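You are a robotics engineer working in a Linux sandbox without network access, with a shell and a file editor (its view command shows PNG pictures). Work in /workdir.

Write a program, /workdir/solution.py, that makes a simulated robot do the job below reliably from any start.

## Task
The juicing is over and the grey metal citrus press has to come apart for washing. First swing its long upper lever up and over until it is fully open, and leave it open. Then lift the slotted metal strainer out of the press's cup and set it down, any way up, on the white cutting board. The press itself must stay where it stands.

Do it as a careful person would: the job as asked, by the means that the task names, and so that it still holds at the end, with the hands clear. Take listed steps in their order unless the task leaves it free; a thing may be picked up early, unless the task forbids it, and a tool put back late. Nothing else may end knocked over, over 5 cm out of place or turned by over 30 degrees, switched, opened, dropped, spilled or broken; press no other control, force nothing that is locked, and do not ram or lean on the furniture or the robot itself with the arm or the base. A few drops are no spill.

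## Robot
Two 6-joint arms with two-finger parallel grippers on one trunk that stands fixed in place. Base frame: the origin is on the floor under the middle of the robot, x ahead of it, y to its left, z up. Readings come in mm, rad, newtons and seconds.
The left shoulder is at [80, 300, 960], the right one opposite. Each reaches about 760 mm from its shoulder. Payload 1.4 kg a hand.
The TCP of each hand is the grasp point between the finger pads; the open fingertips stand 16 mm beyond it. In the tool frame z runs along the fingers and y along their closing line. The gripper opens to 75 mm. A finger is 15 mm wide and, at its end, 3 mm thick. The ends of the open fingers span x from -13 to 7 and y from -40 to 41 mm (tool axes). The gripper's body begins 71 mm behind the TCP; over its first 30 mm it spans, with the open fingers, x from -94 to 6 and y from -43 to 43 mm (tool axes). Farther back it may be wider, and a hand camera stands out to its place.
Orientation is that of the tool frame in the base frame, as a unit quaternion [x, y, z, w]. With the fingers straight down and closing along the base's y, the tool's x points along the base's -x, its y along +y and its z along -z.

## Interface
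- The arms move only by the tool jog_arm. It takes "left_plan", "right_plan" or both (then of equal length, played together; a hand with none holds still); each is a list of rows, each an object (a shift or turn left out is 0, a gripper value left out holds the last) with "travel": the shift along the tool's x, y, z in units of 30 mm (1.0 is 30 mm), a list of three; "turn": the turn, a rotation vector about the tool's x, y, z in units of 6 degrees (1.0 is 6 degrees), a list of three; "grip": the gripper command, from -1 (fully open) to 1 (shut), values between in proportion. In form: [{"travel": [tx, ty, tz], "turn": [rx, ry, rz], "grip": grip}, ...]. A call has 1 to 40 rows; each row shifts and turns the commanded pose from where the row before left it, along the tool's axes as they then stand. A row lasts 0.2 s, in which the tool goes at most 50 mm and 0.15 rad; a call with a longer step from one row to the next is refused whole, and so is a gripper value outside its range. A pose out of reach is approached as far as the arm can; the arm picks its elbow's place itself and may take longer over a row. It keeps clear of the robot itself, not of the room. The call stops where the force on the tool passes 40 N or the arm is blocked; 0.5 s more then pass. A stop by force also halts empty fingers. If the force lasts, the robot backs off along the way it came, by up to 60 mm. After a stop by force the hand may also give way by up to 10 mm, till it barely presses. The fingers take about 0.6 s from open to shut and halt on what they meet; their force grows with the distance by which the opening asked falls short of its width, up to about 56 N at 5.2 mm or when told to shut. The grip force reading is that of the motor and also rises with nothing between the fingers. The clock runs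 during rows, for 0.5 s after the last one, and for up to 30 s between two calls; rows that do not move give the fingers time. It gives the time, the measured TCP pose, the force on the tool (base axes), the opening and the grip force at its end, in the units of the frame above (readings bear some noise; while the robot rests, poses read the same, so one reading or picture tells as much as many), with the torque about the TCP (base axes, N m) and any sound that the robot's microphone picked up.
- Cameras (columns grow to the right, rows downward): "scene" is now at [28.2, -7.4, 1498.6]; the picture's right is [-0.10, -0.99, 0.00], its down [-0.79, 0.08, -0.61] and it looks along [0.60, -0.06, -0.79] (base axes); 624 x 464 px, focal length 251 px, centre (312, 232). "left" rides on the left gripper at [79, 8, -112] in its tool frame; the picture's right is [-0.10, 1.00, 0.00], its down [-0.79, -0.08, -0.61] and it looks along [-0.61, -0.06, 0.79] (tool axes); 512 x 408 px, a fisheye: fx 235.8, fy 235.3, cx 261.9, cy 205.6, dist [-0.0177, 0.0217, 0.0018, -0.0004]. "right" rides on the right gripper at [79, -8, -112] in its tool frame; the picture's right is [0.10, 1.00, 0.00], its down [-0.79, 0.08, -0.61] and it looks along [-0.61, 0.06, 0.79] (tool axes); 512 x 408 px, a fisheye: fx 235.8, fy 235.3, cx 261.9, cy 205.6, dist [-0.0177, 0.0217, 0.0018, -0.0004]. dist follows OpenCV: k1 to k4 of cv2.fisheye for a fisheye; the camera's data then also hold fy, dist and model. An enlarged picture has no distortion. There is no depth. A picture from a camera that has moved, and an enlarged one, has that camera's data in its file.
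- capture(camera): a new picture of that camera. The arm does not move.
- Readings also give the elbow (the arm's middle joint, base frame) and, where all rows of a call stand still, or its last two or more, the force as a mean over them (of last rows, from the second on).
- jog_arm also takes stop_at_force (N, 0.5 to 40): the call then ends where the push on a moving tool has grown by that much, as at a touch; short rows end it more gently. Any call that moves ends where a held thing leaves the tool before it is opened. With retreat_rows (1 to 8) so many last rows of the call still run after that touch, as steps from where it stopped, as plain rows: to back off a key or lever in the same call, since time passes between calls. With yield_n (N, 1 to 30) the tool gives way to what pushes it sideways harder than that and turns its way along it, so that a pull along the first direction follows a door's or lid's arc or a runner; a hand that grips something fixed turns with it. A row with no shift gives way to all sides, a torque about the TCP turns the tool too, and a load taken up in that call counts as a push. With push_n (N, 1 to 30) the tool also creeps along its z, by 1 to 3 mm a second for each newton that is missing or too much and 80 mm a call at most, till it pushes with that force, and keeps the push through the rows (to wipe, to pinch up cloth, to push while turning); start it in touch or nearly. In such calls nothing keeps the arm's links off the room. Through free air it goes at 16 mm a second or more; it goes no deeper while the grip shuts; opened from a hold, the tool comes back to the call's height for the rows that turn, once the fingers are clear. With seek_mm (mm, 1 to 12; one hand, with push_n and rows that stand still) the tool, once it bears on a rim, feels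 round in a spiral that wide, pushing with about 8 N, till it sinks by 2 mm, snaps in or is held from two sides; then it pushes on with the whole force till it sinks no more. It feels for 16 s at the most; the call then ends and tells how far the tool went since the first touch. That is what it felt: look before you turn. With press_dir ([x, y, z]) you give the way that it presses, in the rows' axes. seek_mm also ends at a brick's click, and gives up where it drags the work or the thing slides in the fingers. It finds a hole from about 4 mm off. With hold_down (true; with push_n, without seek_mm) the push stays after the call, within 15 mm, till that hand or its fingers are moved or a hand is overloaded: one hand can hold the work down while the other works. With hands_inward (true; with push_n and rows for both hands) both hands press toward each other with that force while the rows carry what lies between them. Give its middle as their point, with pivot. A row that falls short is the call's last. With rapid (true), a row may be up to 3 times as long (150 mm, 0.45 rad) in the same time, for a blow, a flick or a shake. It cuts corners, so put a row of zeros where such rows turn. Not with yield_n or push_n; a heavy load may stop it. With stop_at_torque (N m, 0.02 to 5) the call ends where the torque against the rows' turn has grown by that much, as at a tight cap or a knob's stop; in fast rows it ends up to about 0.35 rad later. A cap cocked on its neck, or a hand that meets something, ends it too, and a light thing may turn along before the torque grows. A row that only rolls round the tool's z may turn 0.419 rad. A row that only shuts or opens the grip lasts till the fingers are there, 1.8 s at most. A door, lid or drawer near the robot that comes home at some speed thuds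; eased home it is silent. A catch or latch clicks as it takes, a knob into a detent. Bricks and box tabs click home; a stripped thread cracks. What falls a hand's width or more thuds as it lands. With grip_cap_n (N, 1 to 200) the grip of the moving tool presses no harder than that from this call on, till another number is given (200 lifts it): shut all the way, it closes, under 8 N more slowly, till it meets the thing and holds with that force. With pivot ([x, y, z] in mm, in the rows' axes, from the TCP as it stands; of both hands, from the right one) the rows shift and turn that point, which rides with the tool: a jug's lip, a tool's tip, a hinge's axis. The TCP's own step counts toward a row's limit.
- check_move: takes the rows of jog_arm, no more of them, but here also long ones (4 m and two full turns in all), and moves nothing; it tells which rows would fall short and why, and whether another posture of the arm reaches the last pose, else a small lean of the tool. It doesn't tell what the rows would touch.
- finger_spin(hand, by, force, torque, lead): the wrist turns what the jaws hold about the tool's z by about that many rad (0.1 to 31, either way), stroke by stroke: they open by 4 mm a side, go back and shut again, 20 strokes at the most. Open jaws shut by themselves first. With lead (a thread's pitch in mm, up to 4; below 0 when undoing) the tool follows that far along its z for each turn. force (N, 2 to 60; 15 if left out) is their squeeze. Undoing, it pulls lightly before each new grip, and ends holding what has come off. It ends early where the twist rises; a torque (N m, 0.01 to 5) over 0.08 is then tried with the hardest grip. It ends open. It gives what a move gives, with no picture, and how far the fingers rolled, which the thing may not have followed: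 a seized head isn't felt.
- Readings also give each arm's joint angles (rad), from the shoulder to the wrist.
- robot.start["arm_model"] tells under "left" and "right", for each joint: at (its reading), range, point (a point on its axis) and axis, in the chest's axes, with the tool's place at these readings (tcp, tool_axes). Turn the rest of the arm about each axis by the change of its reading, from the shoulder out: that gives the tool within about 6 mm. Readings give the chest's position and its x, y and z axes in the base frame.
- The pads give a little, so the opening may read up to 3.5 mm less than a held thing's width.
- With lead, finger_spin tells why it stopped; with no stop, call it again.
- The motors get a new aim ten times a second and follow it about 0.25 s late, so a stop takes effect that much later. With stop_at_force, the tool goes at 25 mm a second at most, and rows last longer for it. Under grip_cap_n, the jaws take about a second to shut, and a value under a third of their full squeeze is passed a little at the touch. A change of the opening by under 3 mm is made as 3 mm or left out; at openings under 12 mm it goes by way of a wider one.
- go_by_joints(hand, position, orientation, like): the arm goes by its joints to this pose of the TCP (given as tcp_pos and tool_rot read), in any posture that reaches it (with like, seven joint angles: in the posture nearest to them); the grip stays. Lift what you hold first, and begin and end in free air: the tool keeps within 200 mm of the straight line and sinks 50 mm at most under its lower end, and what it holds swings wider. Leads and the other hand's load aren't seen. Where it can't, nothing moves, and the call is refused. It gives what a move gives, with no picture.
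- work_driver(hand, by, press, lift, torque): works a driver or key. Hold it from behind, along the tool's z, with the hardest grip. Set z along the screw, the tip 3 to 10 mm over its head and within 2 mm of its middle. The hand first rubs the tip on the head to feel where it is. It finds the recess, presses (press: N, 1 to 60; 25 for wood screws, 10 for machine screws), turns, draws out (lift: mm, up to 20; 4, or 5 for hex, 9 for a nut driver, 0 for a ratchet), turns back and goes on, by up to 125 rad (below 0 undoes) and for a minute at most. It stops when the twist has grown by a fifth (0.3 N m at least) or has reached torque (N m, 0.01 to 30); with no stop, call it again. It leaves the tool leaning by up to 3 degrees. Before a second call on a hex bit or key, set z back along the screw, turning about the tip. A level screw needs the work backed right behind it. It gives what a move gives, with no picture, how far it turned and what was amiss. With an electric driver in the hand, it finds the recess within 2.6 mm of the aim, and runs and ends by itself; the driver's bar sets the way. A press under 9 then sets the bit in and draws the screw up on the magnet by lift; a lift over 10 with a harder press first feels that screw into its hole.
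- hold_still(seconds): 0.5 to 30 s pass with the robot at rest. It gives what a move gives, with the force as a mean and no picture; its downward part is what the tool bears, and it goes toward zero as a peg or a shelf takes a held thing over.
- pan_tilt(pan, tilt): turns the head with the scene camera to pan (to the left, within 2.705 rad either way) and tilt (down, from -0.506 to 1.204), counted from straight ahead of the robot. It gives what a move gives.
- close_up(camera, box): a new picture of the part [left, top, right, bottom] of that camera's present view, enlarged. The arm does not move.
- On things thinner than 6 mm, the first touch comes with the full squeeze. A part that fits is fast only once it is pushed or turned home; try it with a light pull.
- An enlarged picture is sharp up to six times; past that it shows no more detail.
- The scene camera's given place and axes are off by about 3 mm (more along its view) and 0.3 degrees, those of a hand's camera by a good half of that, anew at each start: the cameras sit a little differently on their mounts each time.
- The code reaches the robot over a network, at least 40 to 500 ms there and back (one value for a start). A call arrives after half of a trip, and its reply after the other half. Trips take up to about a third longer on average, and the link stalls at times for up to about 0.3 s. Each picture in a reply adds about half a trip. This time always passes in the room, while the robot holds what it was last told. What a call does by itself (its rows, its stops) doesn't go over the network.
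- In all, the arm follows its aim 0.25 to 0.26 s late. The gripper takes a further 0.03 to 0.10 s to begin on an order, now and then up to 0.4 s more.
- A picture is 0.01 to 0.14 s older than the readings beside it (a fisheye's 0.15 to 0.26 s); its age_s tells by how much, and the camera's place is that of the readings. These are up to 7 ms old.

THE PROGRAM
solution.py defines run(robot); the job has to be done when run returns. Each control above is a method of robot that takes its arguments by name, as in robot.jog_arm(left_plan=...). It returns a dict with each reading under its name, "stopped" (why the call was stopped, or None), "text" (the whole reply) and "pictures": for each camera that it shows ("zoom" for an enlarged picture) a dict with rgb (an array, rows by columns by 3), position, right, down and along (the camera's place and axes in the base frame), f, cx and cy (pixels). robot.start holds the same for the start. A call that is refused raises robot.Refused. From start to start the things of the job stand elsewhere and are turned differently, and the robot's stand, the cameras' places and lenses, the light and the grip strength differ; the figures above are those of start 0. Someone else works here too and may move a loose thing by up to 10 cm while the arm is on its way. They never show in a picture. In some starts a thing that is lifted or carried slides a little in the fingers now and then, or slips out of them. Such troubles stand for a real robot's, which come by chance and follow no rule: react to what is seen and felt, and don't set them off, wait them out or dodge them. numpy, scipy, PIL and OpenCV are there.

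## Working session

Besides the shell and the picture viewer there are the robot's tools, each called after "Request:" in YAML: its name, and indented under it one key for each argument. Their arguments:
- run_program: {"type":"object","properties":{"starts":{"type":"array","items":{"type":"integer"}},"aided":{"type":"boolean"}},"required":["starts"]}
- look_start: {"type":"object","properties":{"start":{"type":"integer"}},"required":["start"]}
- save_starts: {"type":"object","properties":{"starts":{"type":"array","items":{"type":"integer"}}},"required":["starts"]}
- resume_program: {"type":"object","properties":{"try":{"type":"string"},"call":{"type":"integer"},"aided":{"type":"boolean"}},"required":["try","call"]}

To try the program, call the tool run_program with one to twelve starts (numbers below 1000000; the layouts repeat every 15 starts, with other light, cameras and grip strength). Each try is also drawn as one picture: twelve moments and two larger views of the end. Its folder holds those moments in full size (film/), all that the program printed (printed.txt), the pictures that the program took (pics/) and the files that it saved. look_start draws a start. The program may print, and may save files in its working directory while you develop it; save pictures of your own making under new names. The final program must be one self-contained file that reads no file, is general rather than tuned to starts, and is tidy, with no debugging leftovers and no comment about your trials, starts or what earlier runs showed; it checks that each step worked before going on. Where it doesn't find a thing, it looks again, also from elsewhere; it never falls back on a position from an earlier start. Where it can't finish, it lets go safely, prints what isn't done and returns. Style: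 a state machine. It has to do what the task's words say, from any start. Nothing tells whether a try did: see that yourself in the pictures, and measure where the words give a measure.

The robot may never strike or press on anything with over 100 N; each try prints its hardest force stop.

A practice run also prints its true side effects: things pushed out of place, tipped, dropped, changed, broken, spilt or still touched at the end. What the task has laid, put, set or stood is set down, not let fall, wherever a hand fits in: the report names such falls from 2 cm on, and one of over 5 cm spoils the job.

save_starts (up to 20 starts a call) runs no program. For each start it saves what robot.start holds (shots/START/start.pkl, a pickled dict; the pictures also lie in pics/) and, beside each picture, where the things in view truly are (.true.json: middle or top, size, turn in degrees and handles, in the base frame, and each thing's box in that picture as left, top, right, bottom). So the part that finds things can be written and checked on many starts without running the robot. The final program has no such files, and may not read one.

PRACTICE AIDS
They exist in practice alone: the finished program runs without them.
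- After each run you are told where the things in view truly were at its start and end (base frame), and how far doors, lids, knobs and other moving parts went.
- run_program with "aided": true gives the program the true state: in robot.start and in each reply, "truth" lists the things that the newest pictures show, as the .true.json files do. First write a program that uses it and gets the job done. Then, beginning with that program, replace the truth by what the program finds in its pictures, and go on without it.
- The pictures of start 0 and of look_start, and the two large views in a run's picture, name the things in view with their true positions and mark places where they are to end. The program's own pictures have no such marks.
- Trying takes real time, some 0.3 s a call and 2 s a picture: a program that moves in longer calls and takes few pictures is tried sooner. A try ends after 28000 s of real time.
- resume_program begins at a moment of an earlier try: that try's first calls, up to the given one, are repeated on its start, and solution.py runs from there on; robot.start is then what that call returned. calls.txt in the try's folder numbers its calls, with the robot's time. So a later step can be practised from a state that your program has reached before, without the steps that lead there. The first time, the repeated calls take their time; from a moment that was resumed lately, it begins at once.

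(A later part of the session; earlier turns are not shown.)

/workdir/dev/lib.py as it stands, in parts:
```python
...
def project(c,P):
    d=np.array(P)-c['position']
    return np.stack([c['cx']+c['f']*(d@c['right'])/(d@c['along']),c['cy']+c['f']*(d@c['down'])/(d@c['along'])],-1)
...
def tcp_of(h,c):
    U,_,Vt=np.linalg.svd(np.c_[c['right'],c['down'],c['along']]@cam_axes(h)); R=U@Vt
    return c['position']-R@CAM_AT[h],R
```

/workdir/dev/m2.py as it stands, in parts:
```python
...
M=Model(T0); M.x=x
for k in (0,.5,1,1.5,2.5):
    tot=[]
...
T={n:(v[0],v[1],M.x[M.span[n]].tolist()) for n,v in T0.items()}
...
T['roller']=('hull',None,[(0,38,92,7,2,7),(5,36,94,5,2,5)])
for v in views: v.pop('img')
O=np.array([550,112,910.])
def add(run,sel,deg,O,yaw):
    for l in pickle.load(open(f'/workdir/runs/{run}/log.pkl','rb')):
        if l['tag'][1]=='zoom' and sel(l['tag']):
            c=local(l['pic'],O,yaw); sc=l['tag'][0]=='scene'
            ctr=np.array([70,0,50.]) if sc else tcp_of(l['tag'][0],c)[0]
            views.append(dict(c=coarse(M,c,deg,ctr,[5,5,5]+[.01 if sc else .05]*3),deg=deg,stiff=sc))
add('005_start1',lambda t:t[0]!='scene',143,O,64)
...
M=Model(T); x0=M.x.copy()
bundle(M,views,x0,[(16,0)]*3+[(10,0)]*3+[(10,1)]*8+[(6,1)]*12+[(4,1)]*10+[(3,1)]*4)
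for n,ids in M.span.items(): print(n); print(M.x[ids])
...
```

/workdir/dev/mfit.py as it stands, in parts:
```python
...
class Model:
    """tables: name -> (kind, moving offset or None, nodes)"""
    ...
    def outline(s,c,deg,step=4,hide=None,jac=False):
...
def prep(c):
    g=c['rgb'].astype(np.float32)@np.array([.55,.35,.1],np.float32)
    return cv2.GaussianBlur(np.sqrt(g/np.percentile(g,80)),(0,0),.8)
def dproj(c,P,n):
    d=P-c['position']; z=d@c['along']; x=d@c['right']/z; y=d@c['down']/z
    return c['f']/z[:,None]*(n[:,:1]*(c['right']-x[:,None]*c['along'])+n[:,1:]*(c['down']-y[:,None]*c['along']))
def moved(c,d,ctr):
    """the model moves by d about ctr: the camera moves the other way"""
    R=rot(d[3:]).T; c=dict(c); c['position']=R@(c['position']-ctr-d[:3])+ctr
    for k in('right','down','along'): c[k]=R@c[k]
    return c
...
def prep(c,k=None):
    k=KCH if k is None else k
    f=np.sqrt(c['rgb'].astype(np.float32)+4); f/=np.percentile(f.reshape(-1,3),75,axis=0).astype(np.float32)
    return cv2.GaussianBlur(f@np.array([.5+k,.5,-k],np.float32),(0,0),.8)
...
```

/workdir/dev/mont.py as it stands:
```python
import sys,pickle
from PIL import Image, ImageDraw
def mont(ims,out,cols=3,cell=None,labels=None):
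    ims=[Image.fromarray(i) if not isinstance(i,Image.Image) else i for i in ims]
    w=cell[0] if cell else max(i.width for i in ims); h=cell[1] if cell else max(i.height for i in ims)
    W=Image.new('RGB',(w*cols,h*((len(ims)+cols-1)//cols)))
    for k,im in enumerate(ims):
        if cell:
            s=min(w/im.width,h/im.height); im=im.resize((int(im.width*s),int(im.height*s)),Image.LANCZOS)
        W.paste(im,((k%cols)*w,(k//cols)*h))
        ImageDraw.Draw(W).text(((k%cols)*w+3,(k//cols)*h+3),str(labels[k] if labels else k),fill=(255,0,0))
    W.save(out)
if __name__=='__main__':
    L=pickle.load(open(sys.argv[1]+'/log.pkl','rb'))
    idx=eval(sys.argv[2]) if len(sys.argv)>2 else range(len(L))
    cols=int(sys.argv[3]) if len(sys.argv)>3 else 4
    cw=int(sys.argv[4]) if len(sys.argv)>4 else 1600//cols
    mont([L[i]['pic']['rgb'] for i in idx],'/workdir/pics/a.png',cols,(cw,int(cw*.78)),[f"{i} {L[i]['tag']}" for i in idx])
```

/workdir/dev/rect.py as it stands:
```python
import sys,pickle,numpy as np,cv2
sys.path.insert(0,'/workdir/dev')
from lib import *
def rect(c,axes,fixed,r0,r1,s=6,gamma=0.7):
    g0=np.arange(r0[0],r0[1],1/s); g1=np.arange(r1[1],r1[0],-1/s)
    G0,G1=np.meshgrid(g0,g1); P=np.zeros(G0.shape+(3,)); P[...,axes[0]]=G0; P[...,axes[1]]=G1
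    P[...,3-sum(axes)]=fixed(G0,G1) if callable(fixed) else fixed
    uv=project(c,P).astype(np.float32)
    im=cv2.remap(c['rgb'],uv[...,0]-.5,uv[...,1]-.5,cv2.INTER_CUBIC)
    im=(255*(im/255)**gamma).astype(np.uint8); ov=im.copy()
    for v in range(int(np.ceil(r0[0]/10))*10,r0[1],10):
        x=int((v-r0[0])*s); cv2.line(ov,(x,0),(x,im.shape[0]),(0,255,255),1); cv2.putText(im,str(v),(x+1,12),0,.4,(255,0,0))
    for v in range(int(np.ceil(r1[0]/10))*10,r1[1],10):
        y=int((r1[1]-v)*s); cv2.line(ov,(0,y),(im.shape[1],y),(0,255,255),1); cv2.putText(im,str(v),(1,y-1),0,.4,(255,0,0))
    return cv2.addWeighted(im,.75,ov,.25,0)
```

View /workdir/pics/a.png

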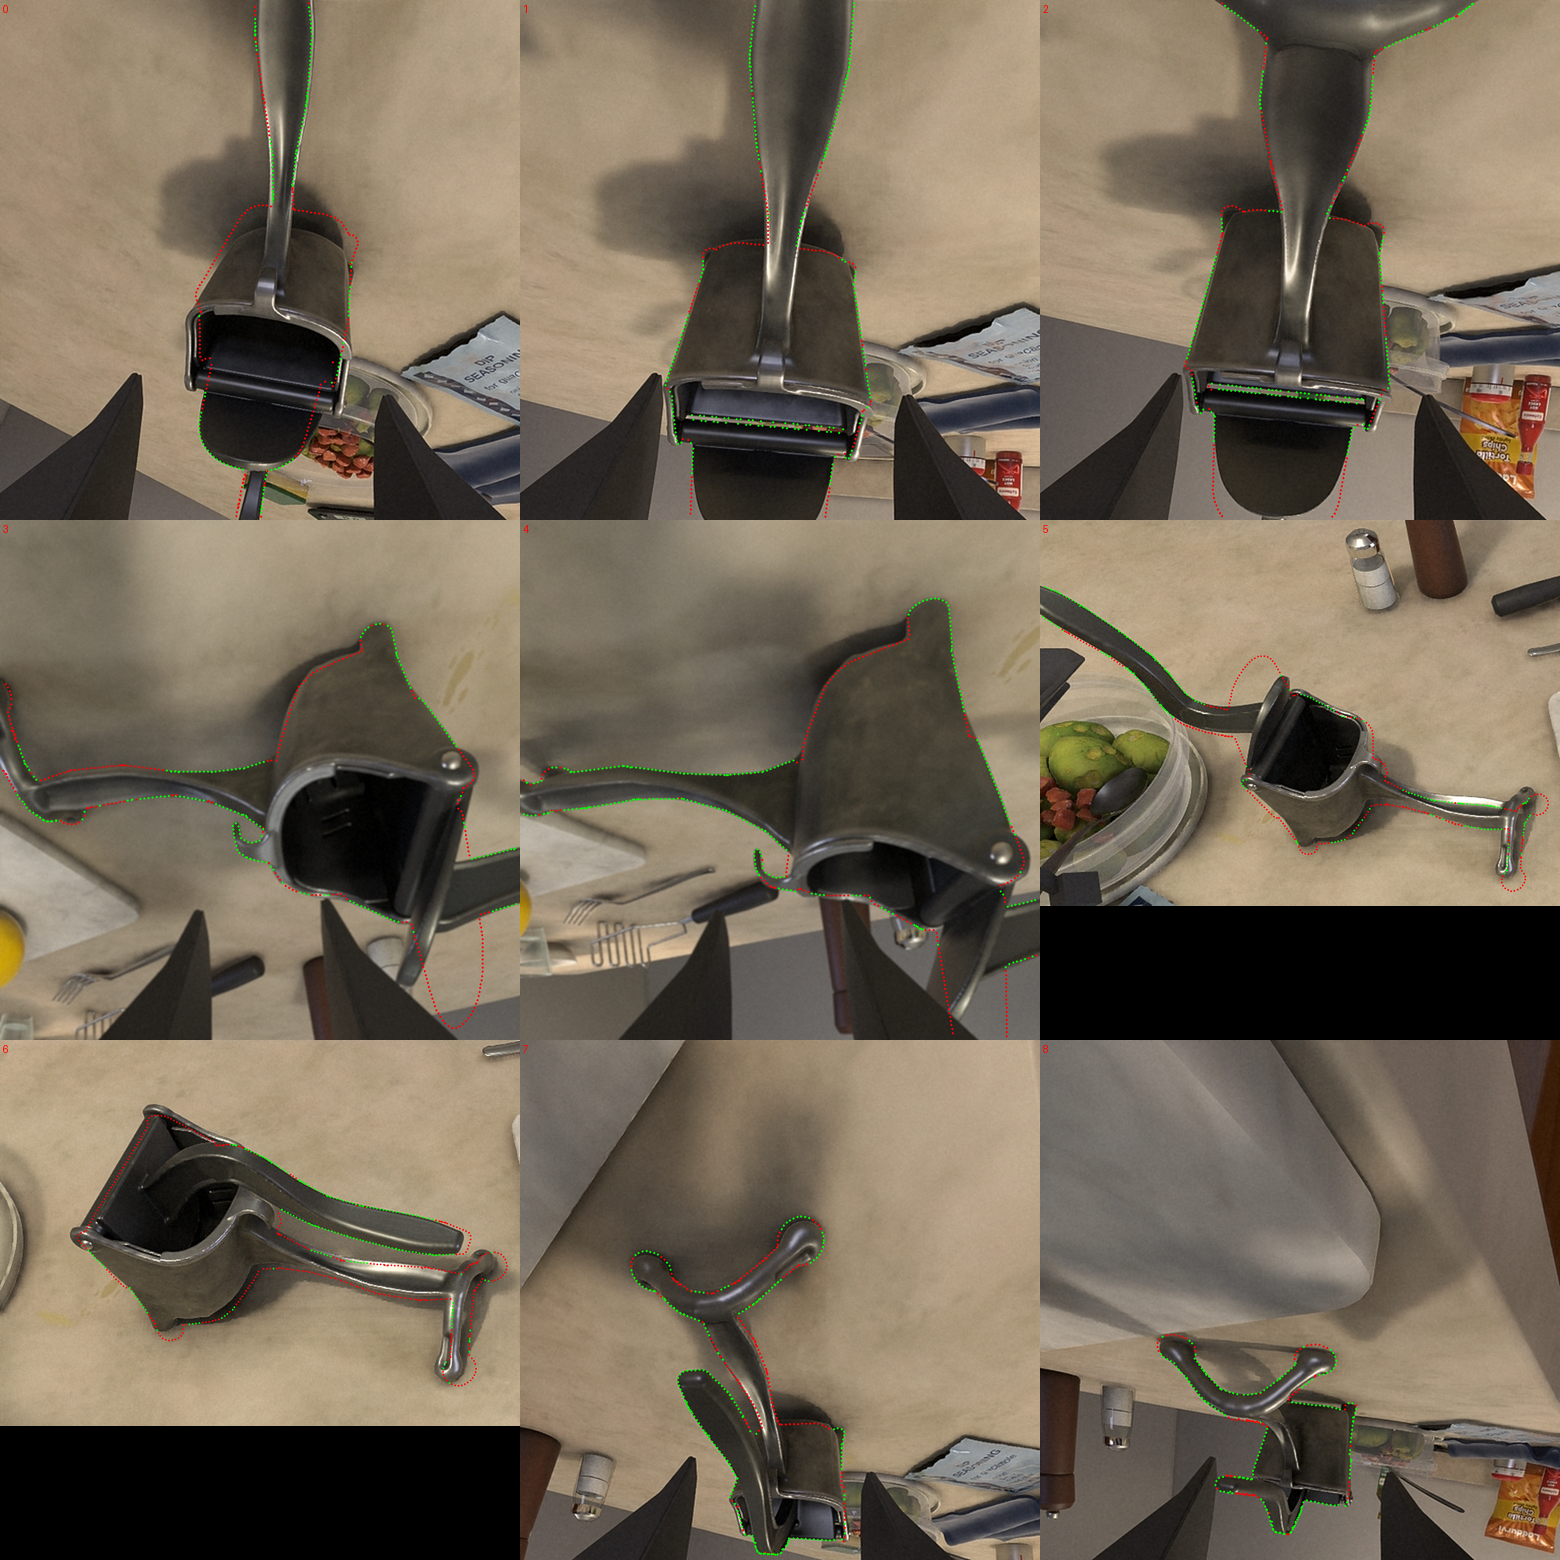

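```bash
cd /workdir/dev; cat >> mfit.py <<'EOF'
KCH=.5
def dmaps(img):
    gx=cv2.Sobel(img,cv2.CV_32F,1,0)/8; gy=cv2.Sobel(img,cv2.CV_32F,0,1)/8
    e=cv2.Canny((gx*4000).astype(np.int16),(gy*4000).astype(np.int16),.012*4000,.022*4000,L2gradient=True)>0
    ang=np.arctan2(gy,gx); out=[]
    for k in range(16):
        m=e&(np.cos(ang-k*np.pi/8)>np.cos(.33))
        out.append(cv2.distanceTransform((~m).astype(np.uint8),cv2.DIST_L2,3))
    return np.array(out)
def coarse(M,c,deg,ctr,sig,rng=np.random.default_rng(0),DM=None):
    if DM is None: DM=dmaps(prep(c))
    sig=np.array(sig,float); H,W=DM.shape[1:]
    P,n,*_=M.outline(c,deg,step=9); uv=project(c,P); Js=[]
    for e in np.eye(2):
        G=dproj(c,P,np.tile(e,(len(P),1))); Js.append(np.c_[G,np.cross(P-ctr,G)])
    ch=np.round(np.arctan2(n[:,1],n[:,0])/(np.pi/8)).astype(int)%16
    A=(Js[0].T@Js[0]+Js[1].T@Js[1])/len(P)
    D=rng.normal(size=(6000,6))*sig*1.3
    for s in (14,10,7,5,3.5,2.5,2):
        X=np.clip(uv[:,0]+D@Js[0].T,0,W-1).astype(int); Y=np.clip(uv[:,1]+D@Js[1].T,0,H-1).astype(int)
        sc=np.maximum(np.maximum(1-DM[ch,Y,X]/s,.5*(1-DM[(ch+8)%16,Y,X]/s)),0).mean(1)-.004*((D/sig)**2).sum(1)
        best=D[np.argsort(-sc)[:40]]
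        C=np.linalg.inv(A*6/(.7*s)**2+np.diag(4/sig**2))
        D=np.vstack([best,np.repeat(best,40,0)+rng.multivariate_normal(np.zeros(6),C,1600)])
    return moved(c,best[0],ctr)
def edges(img,uv,n,rng):
    s=np.arange(-rng-1,rng+1.01,.5); t=np.c_[-n[:,1],n[:,0]]; prof=0
    for k in (-1.5,0,1.5):
        q=((uv+t*k-.5)[:,None]+n[:,None]*s[None,:,None]).astype(np.float32)
        prof=prof+cv2.remap(img,q[...,0],q[...,1],cv2.INTER_LINEAR,borderMode=cv2.BORDER_REPLICATE)/3
    g=(prof[:,4:]-prof[:,:-4]); s=s[2:-2]; g=np.maximum(g,-.5*g)
    sc=g*np.exp(-(s/rng)**2); i=np.clip(sc.argmax(1),1,len(s)-2); ar=np.arange(len(i))
    a,b,c=g[ar,i-1],g[ar,i],g[ar,i+1]
    return s[i]+.5*np.clip(.5*(a-c)/np.minimum(a-2*b+c,-1e-6),-1,1),b
EOF
python3 - <<'EOF'
s=open('m2.py').read()
a=s.index('for k in (0,.5'); b=s.index("T={n:")
s=s[:a]+s[b:]
s=s.replace("for v in views: v.pop('img')","T['plate']=('hull',163,[(-5,35,100,3,3,3),(-5,3,124,3,31,28)])\nM=Model(T)\nfor v in views: v.pop('img')")
s=s.replace("[5,5,5]+[.01 if sc else .05]*3","[5,5,5]+([.004,.004,.02] if sc else [.04]*3)")
s=s.replace("[(16,0)]*3+[(10,0)]*3+[(10,1)]*8+[(6,1)]*12","[(6,0)]*4+[(8,1)]*8+[(6,1)]*12")
open('m2.py','w').write(s)
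EOF
time python3 m2.py > m2.log; head -1 m2.log; tail -55 m2.log | head -1; tail -3 m2.log
```

```text
6 0 0.616 [0.8 0.7 0.6 0.7 0.8 0.8 0.7 0.7 0.7 0.6 0.5 0.7 0.6 0.6 0.6 0.8 0.7 0.4 0.5 0.5 0.4 0.5 0.5 0.6 0.7 0.5 0.6 0.6 0.6 0.7]
3 1 0.74 [0.8 0.8 0.8 0.8 0.8 0.8 0.8 0.8 0.8 0.7 0.7 0.7 0.7 0.8 0.7 0.9 0.7 0.7 0.8 0.7 0.5 0.6 0.7 0.7 0.8 0.7 0.7 0.7 0.7 0.8]
plate
[[ -7.2  34.7  99.8   2.5   2.6   3.3]
 [ -4.6   1.6 123.5   3.1  29.9  28. ]]
real	0m25.167s
user	0m46.728s
sys	0m0.223s
```

View /workdir/pics/a.png

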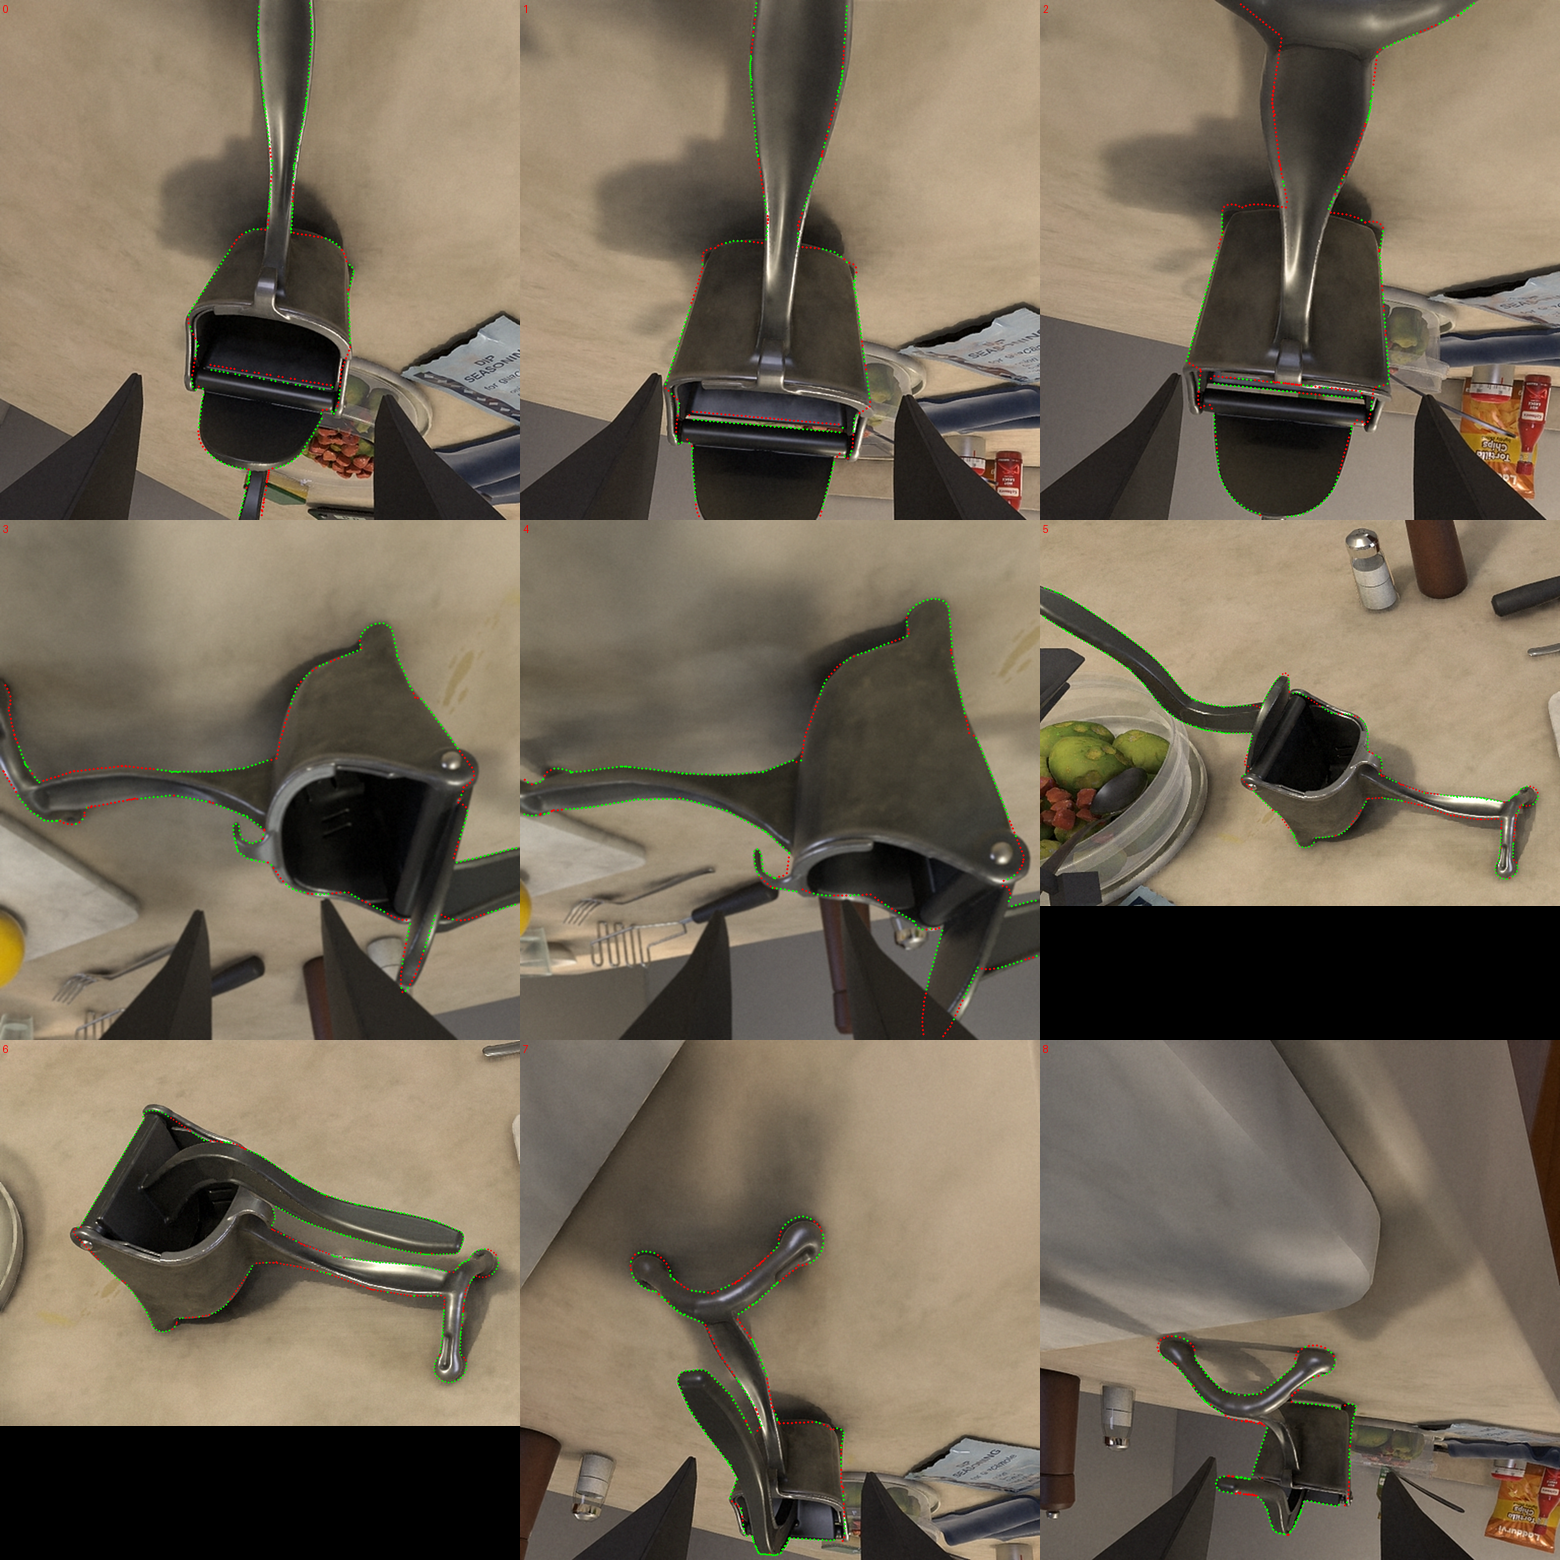

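```bash
cd /workdir/dev; python3 - <<'EOF'
from rect import *
L=pickle.load(open('/workdir/runs/005_start1/log.pkl','rb'))
l=[l for l in L if l['tag']==('right','zoom','c')][0]; c=l['pic']
f=[l for l in L if l['tag']==('right','full','c')][0]
p=np.array(f['right_tcp_pos']); R=Rot.from_quat(f['right_tool_rot']).as_matrix()
print((c['position']-p)@R, c['right']@R,c['down']@R,c['along']@R)
ct=dict(c,position=(c['position']-p)@R,right=c['right']@R,down=c['down']@R,along=c['along']@R)
A=rect(ct,(0,2),37.5,(-50,20),(-40,30),7,.45); B=rect(ct,(0,2),-37.5,(-50,20),(-40,30),7,.45)
L=pickle.load(open('/workdir/runs/003_start1/log.pkl','rb'))
c=L[4]['pic']; f=L[5]
p=np.array(f['left_tcp_pos']); R=Rot.from_quat(f['left_tool_rot']).as_matrix()
ct=dict(c,position=(c['position']-p)@R,right=c['right']@R,down=c['down']@R,along=c['along']@R)
print(ct['position'])
C=rect(ct,(0,2),np.sign(ct['position'][1])*18,(-50,20),(-40,30),7,.6)
cv2.imwrite('/workdir/pics/b.png',np.hstack([A,B,C])[...,::-1])
EOF
```

```text
Traceback (most recent call last):
  File "<stdin>", line 5, in <module>
KeyError: 'right_tcp_pos'
```

View /workdir/pics/b.png

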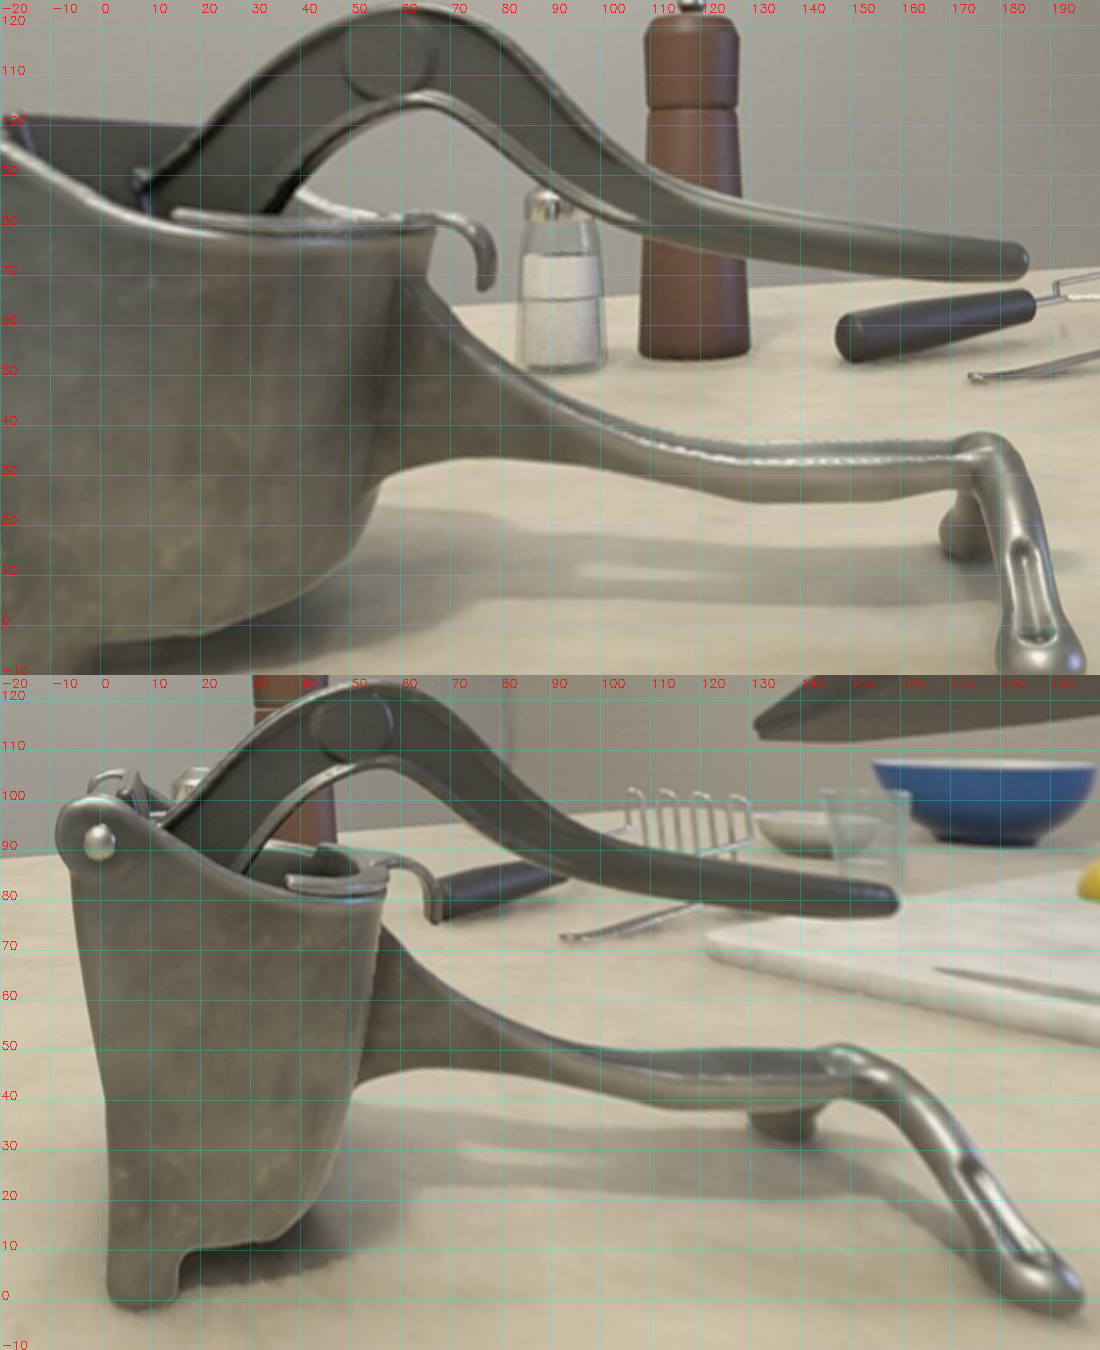

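```bash
cd /workdir/dev; rm -f ../pics/b.png; python3 - <<'EOF'
from rect import *
L=pickle.load(open('/workdir/runs/005_start1/log.pkl','rb'))
l=[l for l in L if l['tag']==('right','zoom','c')][0]; c=l['pic']
p,R=tcp_of('right',c); print(p)
ct=dict(c,position=(c['position']-p)@R,right=c['right']@R,down=c['down']@R,along=c['along']@R)
A=rect(ct,(0,2),37.5,(-50,20),(-40,30),6,.45); B=rect(ct,(0,2),-37.5,(-50,20),(-40,30),6,.45)
L=pickle.load(open('/workdir/runs/003_start1/log.pkl','rb'))
c=L[4]['pic']; p,R=tcp_of('left',L[5]['pic']); print(p)
ct=dict(c,position=(c['position']-p)@R,right=c['right']@R,down=c['down']@R,along=c['along']@R)
print(ct['position'])
C=rect(ct,(0,2),np.sign(ct['position'][1])*18,(-50,20),(-40,30),6,.6)
cv2.imwrite('/workdir/pics/b.png',np.hstack([A,B,C])[...,::-1])
EOF
```

```text
[ 497.95320406   14.89646036 1015.0221486 ]
[488.02781959 -20.06970946 987.86665655]
[-154.57754269  537.06706237 -404.82797863]
```

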